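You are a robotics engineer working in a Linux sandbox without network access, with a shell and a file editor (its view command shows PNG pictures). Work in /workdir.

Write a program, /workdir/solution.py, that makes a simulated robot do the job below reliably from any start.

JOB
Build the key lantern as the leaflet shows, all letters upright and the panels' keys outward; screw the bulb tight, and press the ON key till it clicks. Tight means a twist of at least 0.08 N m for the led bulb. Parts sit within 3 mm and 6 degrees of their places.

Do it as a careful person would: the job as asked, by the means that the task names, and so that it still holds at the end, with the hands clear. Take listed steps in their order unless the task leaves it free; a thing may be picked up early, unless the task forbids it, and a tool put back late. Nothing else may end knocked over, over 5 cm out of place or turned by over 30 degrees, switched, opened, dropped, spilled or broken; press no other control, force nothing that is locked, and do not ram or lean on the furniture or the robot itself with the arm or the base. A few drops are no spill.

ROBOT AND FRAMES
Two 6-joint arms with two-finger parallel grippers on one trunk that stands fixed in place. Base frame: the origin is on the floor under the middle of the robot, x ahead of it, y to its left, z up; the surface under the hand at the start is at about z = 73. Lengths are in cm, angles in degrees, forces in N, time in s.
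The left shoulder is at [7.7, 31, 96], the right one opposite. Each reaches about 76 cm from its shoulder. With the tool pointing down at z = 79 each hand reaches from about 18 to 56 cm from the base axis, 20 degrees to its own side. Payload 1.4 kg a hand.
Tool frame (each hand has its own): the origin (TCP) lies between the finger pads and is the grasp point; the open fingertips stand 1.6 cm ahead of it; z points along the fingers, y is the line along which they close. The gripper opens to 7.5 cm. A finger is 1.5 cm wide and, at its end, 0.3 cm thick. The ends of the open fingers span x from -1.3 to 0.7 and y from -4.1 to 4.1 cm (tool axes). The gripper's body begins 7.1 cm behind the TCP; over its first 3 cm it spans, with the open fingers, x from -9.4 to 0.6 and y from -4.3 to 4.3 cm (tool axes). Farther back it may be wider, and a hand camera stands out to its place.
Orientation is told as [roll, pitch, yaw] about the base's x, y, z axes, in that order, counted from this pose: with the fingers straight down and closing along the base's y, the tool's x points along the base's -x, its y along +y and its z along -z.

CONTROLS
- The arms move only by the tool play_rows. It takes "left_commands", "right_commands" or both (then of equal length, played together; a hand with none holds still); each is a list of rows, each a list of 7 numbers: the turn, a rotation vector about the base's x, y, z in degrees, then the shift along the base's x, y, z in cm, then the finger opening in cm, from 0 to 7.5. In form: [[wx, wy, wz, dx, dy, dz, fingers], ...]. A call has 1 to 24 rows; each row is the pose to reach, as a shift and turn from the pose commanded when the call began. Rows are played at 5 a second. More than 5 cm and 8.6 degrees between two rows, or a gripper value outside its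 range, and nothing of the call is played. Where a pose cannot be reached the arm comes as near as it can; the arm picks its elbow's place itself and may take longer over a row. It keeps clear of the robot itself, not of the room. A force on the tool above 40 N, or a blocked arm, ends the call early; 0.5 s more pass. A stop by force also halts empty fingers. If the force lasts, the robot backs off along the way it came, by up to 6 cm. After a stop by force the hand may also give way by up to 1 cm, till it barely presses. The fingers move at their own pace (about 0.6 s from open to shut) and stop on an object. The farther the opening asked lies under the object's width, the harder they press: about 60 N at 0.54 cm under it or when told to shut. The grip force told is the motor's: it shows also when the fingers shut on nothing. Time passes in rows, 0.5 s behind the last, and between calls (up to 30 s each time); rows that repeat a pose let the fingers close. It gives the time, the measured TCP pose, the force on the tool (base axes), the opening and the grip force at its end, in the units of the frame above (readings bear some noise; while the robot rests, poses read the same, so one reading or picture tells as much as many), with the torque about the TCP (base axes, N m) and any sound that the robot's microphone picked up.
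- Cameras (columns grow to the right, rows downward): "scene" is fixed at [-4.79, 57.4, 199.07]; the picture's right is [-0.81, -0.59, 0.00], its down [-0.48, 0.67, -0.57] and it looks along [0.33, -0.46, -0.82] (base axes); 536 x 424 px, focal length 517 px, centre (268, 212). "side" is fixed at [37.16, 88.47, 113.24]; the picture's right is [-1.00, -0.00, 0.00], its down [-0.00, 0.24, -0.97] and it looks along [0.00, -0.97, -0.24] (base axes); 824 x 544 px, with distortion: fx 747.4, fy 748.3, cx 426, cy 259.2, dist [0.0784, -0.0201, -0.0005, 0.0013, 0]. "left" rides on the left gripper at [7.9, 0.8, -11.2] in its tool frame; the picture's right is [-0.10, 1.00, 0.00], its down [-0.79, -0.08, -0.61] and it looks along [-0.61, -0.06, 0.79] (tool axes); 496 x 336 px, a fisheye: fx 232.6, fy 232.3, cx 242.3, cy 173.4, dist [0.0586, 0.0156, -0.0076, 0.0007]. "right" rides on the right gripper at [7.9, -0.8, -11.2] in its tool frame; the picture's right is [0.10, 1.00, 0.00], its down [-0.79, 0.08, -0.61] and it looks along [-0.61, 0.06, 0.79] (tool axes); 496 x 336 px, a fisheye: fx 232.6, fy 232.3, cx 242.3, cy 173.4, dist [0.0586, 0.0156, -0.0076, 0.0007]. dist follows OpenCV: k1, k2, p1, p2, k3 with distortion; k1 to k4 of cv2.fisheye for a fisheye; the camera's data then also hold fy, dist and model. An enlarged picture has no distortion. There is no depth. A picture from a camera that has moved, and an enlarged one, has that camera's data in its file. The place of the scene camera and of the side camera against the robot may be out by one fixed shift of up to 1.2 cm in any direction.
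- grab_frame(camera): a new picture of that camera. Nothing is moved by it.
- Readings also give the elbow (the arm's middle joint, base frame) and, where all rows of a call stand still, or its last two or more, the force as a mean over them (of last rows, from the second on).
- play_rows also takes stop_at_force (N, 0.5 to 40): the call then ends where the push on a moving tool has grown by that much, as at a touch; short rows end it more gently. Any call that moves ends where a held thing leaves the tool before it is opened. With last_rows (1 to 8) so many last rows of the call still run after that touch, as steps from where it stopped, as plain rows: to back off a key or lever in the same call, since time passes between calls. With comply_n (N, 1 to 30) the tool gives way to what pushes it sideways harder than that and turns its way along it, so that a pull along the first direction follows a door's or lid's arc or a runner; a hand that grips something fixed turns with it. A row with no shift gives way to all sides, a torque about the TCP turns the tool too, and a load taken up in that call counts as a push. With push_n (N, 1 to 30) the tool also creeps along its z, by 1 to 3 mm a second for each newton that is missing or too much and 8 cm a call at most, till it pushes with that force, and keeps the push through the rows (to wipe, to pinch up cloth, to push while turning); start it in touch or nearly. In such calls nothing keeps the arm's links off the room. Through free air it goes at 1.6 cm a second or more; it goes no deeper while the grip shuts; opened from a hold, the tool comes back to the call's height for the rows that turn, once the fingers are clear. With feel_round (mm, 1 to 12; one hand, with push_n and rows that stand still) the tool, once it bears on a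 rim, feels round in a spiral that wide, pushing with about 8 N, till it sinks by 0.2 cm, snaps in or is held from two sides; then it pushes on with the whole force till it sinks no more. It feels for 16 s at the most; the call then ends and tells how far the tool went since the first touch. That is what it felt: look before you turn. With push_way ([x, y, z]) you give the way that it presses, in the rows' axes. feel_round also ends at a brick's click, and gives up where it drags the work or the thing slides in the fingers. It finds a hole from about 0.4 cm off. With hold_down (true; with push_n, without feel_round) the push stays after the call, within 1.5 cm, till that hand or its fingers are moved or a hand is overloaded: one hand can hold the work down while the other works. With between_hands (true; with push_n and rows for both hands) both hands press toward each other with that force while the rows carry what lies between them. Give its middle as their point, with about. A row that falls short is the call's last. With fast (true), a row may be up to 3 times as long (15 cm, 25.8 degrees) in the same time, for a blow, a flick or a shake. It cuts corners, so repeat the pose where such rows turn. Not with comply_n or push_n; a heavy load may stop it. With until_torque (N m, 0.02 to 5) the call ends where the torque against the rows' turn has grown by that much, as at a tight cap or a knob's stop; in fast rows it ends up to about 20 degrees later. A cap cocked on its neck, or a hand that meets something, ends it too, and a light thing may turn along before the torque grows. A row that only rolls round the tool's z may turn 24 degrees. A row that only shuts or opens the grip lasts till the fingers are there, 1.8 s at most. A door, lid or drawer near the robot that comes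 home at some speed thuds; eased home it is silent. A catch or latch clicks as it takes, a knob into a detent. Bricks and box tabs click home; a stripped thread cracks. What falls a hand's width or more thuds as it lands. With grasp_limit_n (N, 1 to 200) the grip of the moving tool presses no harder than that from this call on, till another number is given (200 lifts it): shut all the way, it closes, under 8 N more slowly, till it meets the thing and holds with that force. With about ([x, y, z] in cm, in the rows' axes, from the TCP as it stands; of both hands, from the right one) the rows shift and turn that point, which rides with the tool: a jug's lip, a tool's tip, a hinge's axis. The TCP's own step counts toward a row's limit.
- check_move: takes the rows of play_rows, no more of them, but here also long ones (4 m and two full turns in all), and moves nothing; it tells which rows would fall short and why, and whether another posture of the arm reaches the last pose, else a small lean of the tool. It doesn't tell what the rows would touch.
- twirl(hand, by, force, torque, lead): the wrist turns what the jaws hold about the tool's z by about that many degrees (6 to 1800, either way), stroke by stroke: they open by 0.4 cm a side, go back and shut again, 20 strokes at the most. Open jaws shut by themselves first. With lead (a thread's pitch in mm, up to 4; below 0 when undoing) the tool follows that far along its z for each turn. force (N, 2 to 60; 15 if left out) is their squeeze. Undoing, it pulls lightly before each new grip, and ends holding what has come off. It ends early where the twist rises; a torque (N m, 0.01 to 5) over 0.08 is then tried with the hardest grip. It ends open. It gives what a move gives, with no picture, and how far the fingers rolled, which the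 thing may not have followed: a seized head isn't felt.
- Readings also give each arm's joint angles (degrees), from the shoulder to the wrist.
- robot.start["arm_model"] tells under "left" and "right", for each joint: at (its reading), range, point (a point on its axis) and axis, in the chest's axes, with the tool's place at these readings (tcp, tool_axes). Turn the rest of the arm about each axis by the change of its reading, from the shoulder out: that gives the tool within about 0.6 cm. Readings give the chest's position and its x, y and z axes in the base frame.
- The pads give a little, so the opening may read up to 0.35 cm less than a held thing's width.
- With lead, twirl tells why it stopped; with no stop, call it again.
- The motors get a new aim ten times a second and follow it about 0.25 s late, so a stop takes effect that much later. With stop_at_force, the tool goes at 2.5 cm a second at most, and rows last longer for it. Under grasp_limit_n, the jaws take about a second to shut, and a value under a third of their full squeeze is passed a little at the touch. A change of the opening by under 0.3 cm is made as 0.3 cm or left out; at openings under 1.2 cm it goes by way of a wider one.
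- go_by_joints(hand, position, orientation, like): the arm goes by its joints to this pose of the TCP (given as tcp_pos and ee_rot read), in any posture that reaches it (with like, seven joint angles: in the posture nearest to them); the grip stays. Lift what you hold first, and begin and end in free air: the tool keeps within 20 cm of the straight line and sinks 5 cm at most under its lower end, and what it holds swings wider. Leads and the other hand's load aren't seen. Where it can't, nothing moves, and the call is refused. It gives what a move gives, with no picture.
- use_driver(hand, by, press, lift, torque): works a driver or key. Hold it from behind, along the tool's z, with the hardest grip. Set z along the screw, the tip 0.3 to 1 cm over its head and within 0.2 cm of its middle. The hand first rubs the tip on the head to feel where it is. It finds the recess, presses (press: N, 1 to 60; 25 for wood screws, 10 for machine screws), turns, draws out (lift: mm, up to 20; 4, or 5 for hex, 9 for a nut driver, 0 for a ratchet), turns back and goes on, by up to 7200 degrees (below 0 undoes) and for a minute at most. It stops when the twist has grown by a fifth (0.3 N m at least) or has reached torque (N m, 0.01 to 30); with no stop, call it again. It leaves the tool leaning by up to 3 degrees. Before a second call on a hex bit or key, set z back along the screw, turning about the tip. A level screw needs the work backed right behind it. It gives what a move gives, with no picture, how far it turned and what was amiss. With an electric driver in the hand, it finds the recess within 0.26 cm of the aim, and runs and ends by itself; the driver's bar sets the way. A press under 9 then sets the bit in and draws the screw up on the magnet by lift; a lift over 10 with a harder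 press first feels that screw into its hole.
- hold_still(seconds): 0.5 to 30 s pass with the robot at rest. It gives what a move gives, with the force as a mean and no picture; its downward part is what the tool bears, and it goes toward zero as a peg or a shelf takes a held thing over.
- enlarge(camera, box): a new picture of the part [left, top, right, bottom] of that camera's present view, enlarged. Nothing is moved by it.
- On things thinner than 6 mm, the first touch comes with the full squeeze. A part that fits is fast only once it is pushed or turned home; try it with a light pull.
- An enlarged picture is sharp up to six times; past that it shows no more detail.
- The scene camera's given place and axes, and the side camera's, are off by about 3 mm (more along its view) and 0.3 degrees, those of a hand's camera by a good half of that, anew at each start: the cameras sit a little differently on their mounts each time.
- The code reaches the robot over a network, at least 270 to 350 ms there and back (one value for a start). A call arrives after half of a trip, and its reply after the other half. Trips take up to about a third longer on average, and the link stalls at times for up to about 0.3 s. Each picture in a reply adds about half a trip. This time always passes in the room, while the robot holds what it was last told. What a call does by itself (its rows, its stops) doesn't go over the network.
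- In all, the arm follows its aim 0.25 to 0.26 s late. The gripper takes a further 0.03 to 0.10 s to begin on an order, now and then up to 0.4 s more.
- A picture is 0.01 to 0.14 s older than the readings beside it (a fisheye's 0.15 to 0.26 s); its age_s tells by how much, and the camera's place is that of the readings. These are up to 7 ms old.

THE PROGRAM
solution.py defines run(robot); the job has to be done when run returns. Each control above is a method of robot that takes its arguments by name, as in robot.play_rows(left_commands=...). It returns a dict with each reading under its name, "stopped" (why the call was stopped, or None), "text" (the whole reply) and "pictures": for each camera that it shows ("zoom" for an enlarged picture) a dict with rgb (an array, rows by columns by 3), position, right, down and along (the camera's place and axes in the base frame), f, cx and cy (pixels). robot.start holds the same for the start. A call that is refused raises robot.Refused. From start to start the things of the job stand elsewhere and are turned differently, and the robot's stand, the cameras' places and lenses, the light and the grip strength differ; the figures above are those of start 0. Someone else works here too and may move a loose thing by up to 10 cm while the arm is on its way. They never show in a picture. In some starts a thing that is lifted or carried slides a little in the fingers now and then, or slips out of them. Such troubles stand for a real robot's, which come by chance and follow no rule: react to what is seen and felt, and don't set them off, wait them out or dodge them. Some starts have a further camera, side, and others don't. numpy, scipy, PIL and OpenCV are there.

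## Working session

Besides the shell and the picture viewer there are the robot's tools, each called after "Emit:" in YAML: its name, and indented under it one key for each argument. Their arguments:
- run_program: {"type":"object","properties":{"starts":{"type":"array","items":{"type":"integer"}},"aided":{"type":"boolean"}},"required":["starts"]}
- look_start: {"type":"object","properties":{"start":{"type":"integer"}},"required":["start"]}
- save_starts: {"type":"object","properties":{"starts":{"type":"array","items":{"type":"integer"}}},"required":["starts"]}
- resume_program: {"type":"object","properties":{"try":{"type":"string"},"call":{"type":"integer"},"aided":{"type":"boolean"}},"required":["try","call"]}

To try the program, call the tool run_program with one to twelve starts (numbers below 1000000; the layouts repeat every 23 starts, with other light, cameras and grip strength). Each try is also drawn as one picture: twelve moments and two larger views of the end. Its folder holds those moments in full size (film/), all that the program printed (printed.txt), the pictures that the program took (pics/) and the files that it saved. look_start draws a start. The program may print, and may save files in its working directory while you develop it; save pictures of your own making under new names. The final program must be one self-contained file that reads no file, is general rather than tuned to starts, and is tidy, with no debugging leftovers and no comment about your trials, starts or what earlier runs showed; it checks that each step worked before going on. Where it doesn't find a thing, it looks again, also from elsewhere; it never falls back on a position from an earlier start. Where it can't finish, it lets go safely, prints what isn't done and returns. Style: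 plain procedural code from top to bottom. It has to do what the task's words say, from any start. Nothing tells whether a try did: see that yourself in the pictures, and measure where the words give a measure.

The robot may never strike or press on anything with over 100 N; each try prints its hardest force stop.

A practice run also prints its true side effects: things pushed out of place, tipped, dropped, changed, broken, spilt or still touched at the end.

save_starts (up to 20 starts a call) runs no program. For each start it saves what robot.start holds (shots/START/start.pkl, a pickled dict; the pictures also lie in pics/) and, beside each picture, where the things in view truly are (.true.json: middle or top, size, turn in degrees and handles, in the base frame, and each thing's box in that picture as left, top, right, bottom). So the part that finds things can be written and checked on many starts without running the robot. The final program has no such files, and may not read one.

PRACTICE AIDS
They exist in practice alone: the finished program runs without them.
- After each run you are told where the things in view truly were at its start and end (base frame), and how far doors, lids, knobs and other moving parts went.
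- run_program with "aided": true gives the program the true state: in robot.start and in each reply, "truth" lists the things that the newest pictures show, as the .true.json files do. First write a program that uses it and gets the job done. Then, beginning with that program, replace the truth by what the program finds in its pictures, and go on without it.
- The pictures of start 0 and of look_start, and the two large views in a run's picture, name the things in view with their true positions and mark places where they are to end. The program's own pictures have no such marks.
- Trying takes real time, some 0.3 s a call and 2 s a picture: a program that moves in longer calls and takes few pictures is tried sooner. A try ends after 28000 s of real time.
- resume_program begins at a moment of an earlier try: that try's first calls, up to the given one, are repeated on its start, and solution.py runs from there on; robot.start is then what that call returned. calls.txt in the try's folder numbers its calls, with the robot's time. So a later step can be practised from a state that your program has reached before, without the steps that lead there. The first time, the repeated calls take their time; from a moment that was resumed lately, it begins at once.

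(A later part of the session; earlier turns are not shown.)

```bash
cd /workdir; ls; ls src dev; wc -l src/*
```

```text
all.txt
dev
drops.txt
m.png
m1.png
m2.png
pics
resume.txt
runs
shots
solution.py
solution_040.py
src
start0
dev:
018_start0.pkl
018_start23.pkl
__pycache__
a1.py
a2.py
a3.py
a4.py
a5.py
a6.py
a7.py
a8.py
a9.py
armerr.pkl
b1.py
b2.py
b3.py
build.py
c1.py
cols.pkl
dims.py
e1.py
ex.py
f1.py
f2.py
feas.py
feas2.py
feas3.py
ff.py
fs.py
idn.py
ins.py
k1.py
k2.py
kin.py
l.sh
lib.py
main.py
mo.py
mont.py
mv.py
p1.py
p2.py
p3.py
p4.py
p5.py
p6.py
q1.py
q2.py
q3.py
q4.py
q5.py
r1.py
r10.py
r2.py
r3.py
r4.py
r5.py
r6.py
r7.py
r8.py
r9.py
rs.py
s1.py
s2.py
sub.py
sum.py
t.py
top.py
top2.py
u1.py
u2.py
u3.py
v.py
vis0.py
w.py
y.py
z.py

src:
10_geometry.py
20_shapes.py
30_kinematics.py
40_belief.py
50_motion.py
60_vision.py
70_finding.py
80_planning.py
90_skills.py
95_job.py
    97 src/10_geometry.py
   217 src/20_shapes.py
    77 src/30_kinematics.py
   134 src/40_belief.py
   315 src/50_motion.py
   272 src/60_vision.py
   385 src/70_finding.py
   342 src/80_planning.py
   444 src/90_skills.py
   137 src/95_job.py
  2420 total
```

```bash
cd /workdir; cat src/10* src/20* src/30*
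```

```text
"""Builds the key lantern and presses its ON key.

Lengths are in cm and angles in degrees. A pose is a 4 x 4 matrix, and a twist is a small turn (radians)
and shift. The hand cameras match edge models of the parts. One Kalman filter holds the parts' poses and
the errors of the arms, so every picture also calibrates the arm that took it.
"""
import itertools
from types import SimpleNamespace

import cv2
import numpy as np
from scipy.spatial import ConvexHull
from scipy.spatial.transform import Rotation

cv2.setNumThreads(1)
norm = np.linalg.norm
random = np.random.default_rng(0)
HANDS = ("left", "right")
OTHER = {"left": "right", "right": "left"}
TABLE = 73.0


class Trouble(Exception):
    """A step did not work."""


# ---------------------------------------------------------------- poses (all take arrays as well)

def shift(x=0.0, y=0.0, z=0.0):
    steps = np.stack(np.broadcast_arrays(x, y, z), -1)
    poses = np.tile(np.eye(4), steps.shape[:-1] + (1, 1))
    poses[..., :3, 3] = steps
    return poses


def turn(x=0.0, y=0.0, z=0.0):
    vectors = np.radians(np.stack(np.broadcast_arrays(x, y, z), -1))
    poses = np.tile(np.eye(4), vectors.shape[:-1] + (1, 1))
    poses[..., :3, :3] = Rotation.from_rotvec(vectors.reshape(-1, 3)).as_matrix().reshape(vectors.shape + (3,))
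    return poses


def turn_of(poses):
    """The rotation vectors of poses."""
    matrices = poses[..., :3, :3]
    return Rotation.from_matrix(matrices.reshape(-1, 3, 3)).as_rotvec(degrees=True).reshape(matrices.shape[:-1])


def inverse(poses):
    return np.linalg.inv(poses)


def products(*factors):
    """Every product of one pose from each factor."""
    result = np.eye(4)[None]
    for factor in factors:
        result = (result[:, None] @ np.reshape(factor, (1, -1, 4, 4))).reshape(-1, 4, 4)
    return result


def carry(poses, points):
    return np.asarray(points, float) @ np.swapaxes(poses[..., :3, :3], -1, -2) + poses[..., None, :3, 3]


def unit(vectors):
    return vectors / np.maximum(norm(vectors, axis=-1, keepdims=True), 1e-9)


def twisted(twist):
    return shift(*twist[3:]) @ turn(*np.degrees(twist[:3]))


def adjoint(pose):
    """Maps a twist in the pose's own frame to the frame that the pose is given in."""
    axes = pose[:3, :3]
    return np.block([[axes, np.zeros((3, 3))], [np.cross(pose[:3, 3], axes.T).T, axes]])


def yaw_of(pose):
    return np.degrees(np.arctan2(pose[1, 0] - pose[0, 1], pose[0, 0] + pose[1, 1]))


def tilt_of(poses):
    return np.degrees(np.arccos(np.clip(poses[..., 2, 2], -1, 1)))


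def between(start, end, shares):
    """Poses on the straight way from start to end."""
    shares = np.asarray(shares, float)
    poses = turn(*np.outer(turn_of(end @ inverse(start)), shares)) @ start
    poses[:, :3, 3] = start[:3, 3] + np.outer(shares, end[:3, 3] - start[:3, 3])
    return poses


QUARTERS = turn(z=[0, 90, 180, 270])
DOWN = turn(y=180)


# ---------------------------------------------------------------- shapes
# A shape holds lists of: lines (sharp edges), cones and balls (round outlines), hulls (what hides things),
# bounds (what a hand must not hit) and spots (points of a known colour).

def shape(*parts, **own):
    keys = ("lines", "cones", "balls", "hulls", "bounds", "spots")
    return {key: [item for part in parts + (own,) for item in part.get(key, [])] for key in keys}


def oblong(width, depth, z, x=0.0, y=0.0):
    return np.array([[x + a * width / 2, y + b * depth / 2, z] for a, b in ((1, 1), (-1, 1), (-1, -1), (1, -1))])


def square(side, z, x=0.0, y=0.0):
    return oblong(side, side, z, x, y)


def circle(radius, z, x=0.0, y=0.0, count=24):
    angles = np.linspace(0, 2 * np.pi, count, endpoint=False)
    return np.c_[x + radius * np.cos(angles), y + radius * np.sin(angles), np.full(count, z)]


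def wires(*rings):
    """The edges round each ring and from each ring to the next."""
    pairs = [(ring, np.roll(ring, 1, 0)) for ring in rings] + list(zip(rings, rings[1:]))
    return {"lines": [line for pair in pairs for line in np.stack(pair, 1)]}


def hull(*rings):
    return {"hulls": [np.unique(ConvexHull(np.concatenate(rings)).equations.round(6), axis=0)]}


def bound(*rings, rounded=False):
    low, high = np.concatenate(rings).min(0), np.concatenate(rings).max(0)
    half = (high - low) / 2
    return {"bounds": [np.r_[low + half, (0, 0, half[2], half[0]) if rounded else (*half, 0)]]}


def block(*rings):
    return shape(wires(*rings), hull(*rings), bound(*rings))


def lathe(*profile, x=0.0, y=0.0, rims=True):
    """A convex turned body from (radius, z) pairs."""
    rings = [circle(radius, z, x, y) for radius, z in profile]
    return shape(*[wires(ring) for ring in rings if rims], hull(*rings), bound(*rings, rounded=True),
                 cones=[(x, y, *low, *high) for low, high in zip(profile, profile[1:])])


def spots(colour, weight, *points):
    return {"spots": [(colour, weight, np.concatenate(points))]}


def around(ring, count=3):
    """Points spread along a ring's sides."""
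    return np.concatenate([ring + share * (np.roll(ring, 1, 0) - ring) for share in np.arange(count) / count])


def plinth_shape(width=14.0, depth=17.2, height=3.0, hole=1.06, bore=0.71, socket=1.3, socket_top=2.22,
                 collar=2.16, collar_top=0.8, chamfer=0.2, housing=1.5, housing_top=0.5, stem=0.5, stem_top=0.95):
    top = oblong(width, depth, 0, 0, -1.6)
    return shape(
        block(top - (0, 0, height), top), *[wires(square(hole, 0, x, y)) for x, y, _ in square(10, 0)],
        lathe((collar, 0), (collar, collar_top - chamfer), (collar - chamfer, collar_top)),
        lathe((socket, collar_top), (socket, socket_top)), wires(circle(bore, socket_top)),
        block(square(housing, 0, *SWITCH), square(housing, housing_top, *SWITCH)),
        block(square(stem, housing_top, *SWITCH), square(stem, stem_top, *SWITCH)),
        spots("walnut", 0.7, around(oblong(12.5, 15.5, 0, 0, -1.6), 5), around(square(7, 0))),
        spots("white", 0.3, circle(1, socket_top, count=8)),
        spots("walnut", -0.5, around(oblong(17, 20.2, -1.5, 0, -1.6), 5)))


def board_shape(width=25.0, depth=24.0, height=0.9):
    return shape(block(oblong(width, depth, -height), oblong(width, depth, 0)),
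                 spots("green", 1, around(oblong(23.5, 22.5, 0), 10)),
                 spots("green", -1, around(oblong(27, 26, 0), 10)))


def post_board_shape(length=21.0, width=2.8, height=2.1, y=8.73):
    rack = oblong(length, width, height, 0, y)
    return shape(board_shape(), block(rack * (1, 1, 0), rack), spots("green", -0.6, around(rack, 6)),
                 spots("green", 0.3, around(oblong(18, 3, 0, 0, 3), 5)))


def panel_board_shape(span=5.03, rail=0.74, length=18.9, height=3.0, x=7.5, y=-6.0, ring=1.6, bore=0.73, top=1.43):
    rails = [oblong(rail, length, height, -5 + side * span) for side in (-1, 1)]
    sheets = [oblong(7, 0, z, -5, row) for row in PANEL_ROWS for z in (9, 10.5)]
    return shape(board_shape(), *[block(rail * (1, 1, 0), rail) for rail in rails],
                 lathe((ring, 0), (ring, top), x=x, y=y), wires(circle(bore, top, x, y)),
                 spots("yellow", 0.7, *sheets), spots("green", -0.3, circle(1.2, top, x, y, 8)))


def post_shape(side=1.8, height=11.2, groove=0.49, floor=0.37, peg=0.71, peg_top=12.33, tip=0.35, chamfer=0.19,
               tenon=1.0, tenon_end=-2.0):
    """The origin is at the foot of the body, and the grooves face +x and +y."""
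    s, g, f = side / 2, groove / 2, floor
    section = np.array([(-s, -s, 0), (s, -s, 0), (s, -g, 0), (f, -g, 0), (f, g, 0), (s, g, 0), (s, s, 0),
                        (g, s, 0), (g, f, 0), (-g, f, 0), (-g, s, 0), (-s, s, 0)])
    pieces = [(-s, f, -s, f), (-s, s, -s, -g), (-s, -g, -s, s), (g, s, g, s)]
    return shape(
        wires(section, section + (0, 0, height)), bound(section, section + (0, 0, height)),
        *[hull(list(itertools.product(piece[:2], piece[2:], (0, height)))) for piece in pieces],
        block(square(peg, height), square(peg, peg_top - chamfer), square(tip, peg_top)),
        block(square(tenon - 2 * chamfer, tenon_end), square(tenon, tenon_end + chamfer), square(tenon, 0)),
        spots("beech", 1, np.outer(np.arange(-1.7, 12.3, 0.8), (0, 0, 1)), *[square(1.1, z) for z in (0.5, 5.5, 10.7)]),
        spots("beech", -1, *[square(4.4, z) for z in (1, 5, 10)], np.outer((-3, -2.6, -2.3, 12.6, 12.9, 13.3), (0, 0, 1))))


def panel_shape(width=9.1, height=11.0, thick=0.41, pitch=1.92, row=1.71, key=1.745, face=1.325, rise=0.965):
    """The origin is at the middle of the lower edge, and the keys face -y."""
    def rim(beyond):
        return carry(turn(x=90), around(oblong(width + 2 * beyond, height + 2 * beyond, 0, 0, height / 2), 8))

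    keys = [carry(shift((i - 1.5) * pitch, -thick / 2, row + j * pitch) @ turn(x=90), [square(key, 0), square(face, rise)])
            for i in range(4) for j in range(4)]
    return shape(block(oblong(width, thick, 0), oblong(width, thick, height)), bound(*np.concatenate(keys)),
                 *[shape(wires(*rings), hull(*rings)) for rings in keys],
                 spots("yellow", 1, rim(-0.3), oblong(6, 0, 9.5), oblong(2, 0, 9.5)), spots("yellow", -0.7, rim(0.4), rim(1)))


def frame_shape(side=12.6, height=1.18, window=7.2, hole=0.78):
    bar = oblong(side, (side - window) / 2, 0, 0, (side + window) / 4)
    bars = [carry(quarter, [bar, bar + (0, 0, height)]) for quarter in QUARTERS]
    return shape(wires(square(side, 0), square(side, height)), wires(square(window, 0), square(window, height)),
                 *[wires(square(hole, height, x, y)) for x, y, _ in square(10, 0)],
                 *[shape(hull(*rings), bound(*rings)) for rings in bars],
                 spots("walnut", 1, around(square(11.5, height), 5), around(square(8.3, height), 4)),
                 spots("walnut", -0.5, around(square(4.5, 0.6))), spots("walnut", -0.5, around(square(15, 0.6), 5)))


def roof_shape(side=8.24, edge=0.34, top=7.63, height=0.67, plug=7.0, depth=0.7, stem=0.5, neck=1.5, knob=0.9, crown=2.6):
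    """The origin is under the plate, where it rests on the frame."""
    return shape(block(square(side, 0), square(side, edge), square(top, height)),
                 block(square(plug, -depth), square(plug, 0)), lathe((stem, height), (stem, neck)),
                 lathe((knob, neck), (knob, crown - 0.2), (knob - 0.2, crown)),
                 spots("beech", 0.5, around(square(6.8, height), 4), around(square(4, height))),
                 spots("brass", 0.5, circle(0.5, 2, count=8)), spots("beech", -0.4, around(square(10, 0), 4)),
                 spots("brass", -0.5, circle(2, 1, count=8)))


def tube_shape(outer=2.5, inner=2.2, height=8.0):
    """The origin is at the middle."""
    ends = (-height / 2, height / 2)
    return shape(lathe(*[(outer, z) for z in ends]), *[wires(circle(inner, z)) for z in ends],
                 spots("white", 1, *[circle(2.2, z, count=8) for z in (-3.6, -1.2, 1.2, 3.6)]),
                 spots("white", -0.8, *[circle(4.2, z, count=8) for z in (-5.2, 0, 5.2)]))


def bulb_shape(globe=1.75, waist=1.3, waist_z=-1.25, neck=0.72, neck_z=-2.48, base=0.66, base_z=-3.73, tip=0.3, end=-4.05):
    """The origin is at the middle of the globe, and the screw base points along -z."""
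    rings = [circle(globe * np.cos(angle), globe * np.sin(angle), count=10) for angle in np.linspace(-1.2, 1.2, 5)]
    return shape(hull(*rings), bound(*rings, rounded=True), {"balls": [globe]},
                 lathe((neck, neck_z), (waist, waist_z), rims=False), wires(circle(neck, neck_z)),
                 lathe((tip, end), (base, base_z), (base, neck_z), rims=False), wires(circle(base, base_z)),
                 spots("white", 0.7, circle(1.2, 0, count=8), circle(0.5, 1.1, count=4)),
                 spots("white", 0.3, circle(0.3, -2.3, count=4)),
                 spots("white", -1, circle(3, 0, count=8), circle(1.5, 2.7, count=4), circle(2, -3, count=4)))


def keycap_shape(side=1.75, waist=0.92, top=1.485, height=1.37, mouth=0.85, tall=0.643, o_x=-0.313, o_wide=0.617,
                 n_x=0.328, n_wide=0.516, pen=0.124):
    """The origin is at the middle of the underside, and the word ON stands upright along +y."""
    a, b, c = n_wide / 2, tall / 2, n_wide / 2 - pen
    letter_n = np.array([(-a, -b), (-c, -b), (-c, b - 0.2), (c, -b), (a, -b), (a, b), (c, b), (c, 0.2 - b), (-c, b), (-a, b)])
    letter_o = [circle(1, 0, count=12) * (o_wide / 2 - inset, b - inset, 0) + (o_x, 0, height) for inset in (0, pen)]
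    return shape(block(square(side, 0), square(side, waist), square(top, height)), wires(square(mouth, 0)),
                 *[wires(ring) for ring in letter_o],
                 wires(np.c_[letter_n + (n_x, 0), np.full(10, height)]),
                 spots("red", 1, square(1.3, 0.2), square(1.1, 0.9), around(square(0.6, 0.5))),
                 spots("red", -1, circle(2, 0.7, count=8), square(2, -0.9), square(2, 2.3)))


def leaflet_shape(width=42.0, length=29.7):
    """The origin is at the middle of the lower edge, and the print faces -y."""
    sheet, low = oblong(width, 0.2, 0, 0, 0.1), [(x, 0, z) for x in (-1, 1) for z in (1, 3, 5, 7, 9)]
    return shape(wires(np.r_[sheet[2:], sheet[:1:-1] + (0, 0, length)]), hull(sheet, sheet + (0, 0, length)),
                 bound(sheet, sheet + (0, 3, length)),
                 spots("white", 1, np.linspace((-20, 0, 0.6), (20, 0, 0.6), 14), np.multiply(low, (20.3, 1, 1))),
                 spots("white", -1, np.linspace((-20, -1, -0.5), (20, -1, -0.5), 14), np.multiply(low, (22, 1, 1))))


def hand_hulls(opening):
    """What the fingers and the palm hide, in the tool's frame."""
    x, z, thick = np.transpose([(0.75, 1.7, 0.4), (-0.55, 1.7, 0.4), (-1.4, 0.7, 0.6), (-4.8, -2.3, 1.9),
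                                (0.75, -4.5, 2.8), (-7, -4.5, 2.8)])
    inner = np.full(len(x), opening / 2 - 0.12)
    sides = [hull(np.c_[x, side * inner, z], np.c_[x, side * (opening / 2 + thick), z]) for side in (-1, 1)]
    return shape(*sides, hull(*[oblong(10.4, max(opening + 5.8, 8.8), z, -4.4) for z in (-3.9, -14)]))["hulls"]


SWITCH = (0.0, -8.5)
PANEL_ROWS = (-8.1, -2.7, 2.7, 8.1)
POSTS = [f"post {number}" for number in range(1, 5)]
PANELS = [f"panel {number}" for number in range(1, 5)]
SHAPES = {"plinth": plinth_shape(), "post board": post_board_shape(), "panel board": panel_board_shape(),
          "keycap": keycap_shape(), "bulb": bulb_shape(), "tube": tube_shape(), "frame": frame_shape(),
          "roof": roof_shape(), "leaflet": leaflet_shape(),
          **dict.fromkeys(POSTS, post_shape()), **dict.fromkeys(PANELS, panel_shape())}
SUPPORTS = ("plinth", "post board", "panel board")
STANDING = (*SUPPORTS, "leaflet")
LOOSE = ("keycap", "bulb", "tube", "frame", "roof")
RACKED = (*POSTS, *PANELS)

# The ways a thing can rest on a level top, and by how many degrees it may be tilted out of them.
RESTS = {"plinth": ([shift(z=3.2)], 0.1), "post board": ([shift(z=0.9)], 0.1), "panel board": ([shift(z=0.9)], 0.1),
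         "leaflet": ([turn(x=-27)], 1), "frame": ([shift()], 3), "roof": ([shift(z=0.7), shift(z=2.2) @ turn(x=152)], 7),
         "keycap": ([shift(), shift(z=0.9) @ turn(x=90), shift(z=0.5) @ turn(x=35), shift(z=1.35) @ turn(x=180)], 9),
         "bulb": ([shift(z=1.75) @ turn(x=72), shift(z=4)], 12),
         "tube": ([shift(z=z) @ turn(x=tilt) for z, tilt in ((4, 0), (4.3, 30), (4, 60), (2.5, 90))], 10),
         **dict.fromkeys(POSTS, ([shift(z=0.9) @ turn(x=90)], 7)),
         **dict.fromkeys(PANELS, ([shift(z=0.2) @ turn(x=-90), shift(z=1.17) @ turn(x=90)], 6))}


def kind(name):
    return name.rstrip(" 1234")


# ---------------------------------------------------------------- the arms' build (the right mirrors the left)

LOWEST = np.array([-148, -88, 2, -88, 2, -118.0])
HIGHEST = np.array([173, 118, 175, 88, 178, 118.0])
UPPER_ARM, FOREARM, WRIST, TOOL = 26.4, (24.5, 6.0), 7.4, np.array([4.4, 0, 16.63])
SHOULDER = np.array([6, 30, 96.0])
STIFFNESS = np.array([80, 80, 80, 10, 10, 10.0])  # N m per radian
MIRROR = {"left": np.eye(4), "right": np.diag([1.0, -1, 1, 1])}


def links(hand, joints):
    """The poses of upper arm, forearm, wrist and tool."""
    q = np.moveaxis(np.asarray(joints, float), -1, 0)
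    upper = shift(*SHOULDER) @ turn(z=-q[0]) @ shift(2) @ turn(y=q[1])
    fore = upper @ shift(z=UPPER_ARM) @ turn(y=q[2] - 90)
    wrist = fore @ shift(FOREARM[0], 0, FOREARM[1]) @ turn(y=q[3] - 90)
    tool = wrist @ shift(z=-WRIST) @ turn(x=q[4] - 90) @ turn(z=q[5]) @ DOWN @ shift(*TOOL)
    return [MIRROR[hand] @ link @ MIRROR[hand] for link in (upper, fore, wrist, tool)]


def forward(hand, joints):
    return links(hand, joints)[-1]


def backward(hand, poses):
    """The joint angles for tool poses, and the room left before the arm is stretched (about in degrees)."""
    poses = MIRROR[hand] @ poses @ MIRROR[hand]
    axes = poses[..., :3, :3]
    x, y, z = np.moveaxis(poses[..., :3, 3] - axes @ TOOL - SHOULDER, -1, 0)
    heading = np.arctan2(y, x)
    cos, sin = np.cos(heading)[..., None], np.sin(heading)[..., None]
    ahead, aside = cos * axes[..., 0, :] + sin * axes[..., 1, :], cos * axes[..., 1, :] - sin * axes[..., 0, :]
    pitch = np.arctan2(-ahead[..., 2], -axes[..., 2, 2])
    out, up = np.hypot(x, y) - 2 + WRIST * np.sin(pitch), z + WRIST * np.cos(pitch)
    reach, fore = np.hypot(out, up), np.hypot(*FOREARM)
    bend = np.arccos(np.clip((reach ** 2 - UPPER_ARM ** 2 - fore ** 2) / (2 * UPPER_ARM * fore), -1, 1))
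    shoulder = np.arctan2(out, up) - np.arctan2(fore * np.sin(bend), UPPER_ARM + fore * np.cos(bend))
    elbow = bend + np.arctan2(FOREARM[1], FOREARM[0])
    joints = [-heading, shoulder, elbow, pitch + np.pi - shoulder - elbow, np.arccos(np.clip(-aside[..., 2], -1, 1)),
              np.arctan2(-aside[..., 0], aside[..., 1])]
    return np.degrees(np.stack(joints, -1)), 6 * (UPPER_ARM + fore - reach)


def jacobian(hand, joints):
    """The tool's twist in the base frame, about the base's origin, per degree of each joint."""
    poses = forward(hand, joints + np.r_[np.zeros((1, 6)), 0.001 * np.eye(6)])
    steps = poses[1:] @ inverse(poses[0])
    return np.c_[np.radians(turn_of(steps)), steps[:, :3, 3]].T / 0.001


def gravity(joints):
    """How the arm's weight loads each joint, roughly."""
    upper, fore, wrist = np.sin(np.radians(np.cumsum(joints[..., 1:4], -1) - (0, 13.8, 0))).T
    loads = np.zeros(np.shape(joints))
    loads[..., 3] = 0.15 * wrist * np.sin(np.radians(joints[..., 4]))
    loads[..., 2] = loads[..., 3] + 0.45 * fore
    loads[..., 1] = loads[..., 2] + 0.8 * upper
    return loads


# Balls that fill the arm, as (x, y, z, radius) in the frame of their link.
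FINGER_BALLS = np.array([(x, radius, z, radius) for z, radius, row in (
    (1.42, 0.18, (-0.28, 0.1, 0.48)), (0.8, 0.28, (-0.85, -0.25, 0.38)), (0, 0.38, (-1.5, -0.6, 0.28)),
    (-1, 0.6, (-2.3, -1.1, 0.05)), (-2.2, 0.87, (-3.3, -1.8, -0.2)), (-3.6, 1.15, (-5.5, -3, -0.5)),
    (-5, 1.35, (-8.2, -5.7, -3.2, -0.7))) for x in row])
LINK_BALLS = [np.array(balls, float) for balls in (
    [(0, 0, z, 5) for z in (12, 19, 26)],
    [(x, 0, 6, 4.5) for x in (4, 10, 16)] + [(21, 0, 3, 4.5)],
    [(0, 0, 0, 4.5), (0, 0, -7.4, 4), (4.5, 0, -7.4, 3.4), (7, 0, -7.4, 3.4), (0, 0, -4, 4)],
    [(x, y, -6.6, 1.35) for x in (-8.2, -5.7, -3.2, -0.7) for y in (-3.1, -1, 1, 3.1)]
    + [(-4.4, 0, -10, 3.3), (-4.4, 0, -13, 3.3), (-8.3, 0, -9, 1.8), (9, 0, -12.5, 2.6)]
    + [(x, 0, -12.3, 1.1) for x in (0, 2, 4, 6)])]


def hand_balls(opening):
    return np.concatenate(LINK_BALLS[3:] + [(FINGER_BALLS + (0, opening / 2, 0, 0)) * (1, side, 1, 1) for side in (-1, 1)])
```

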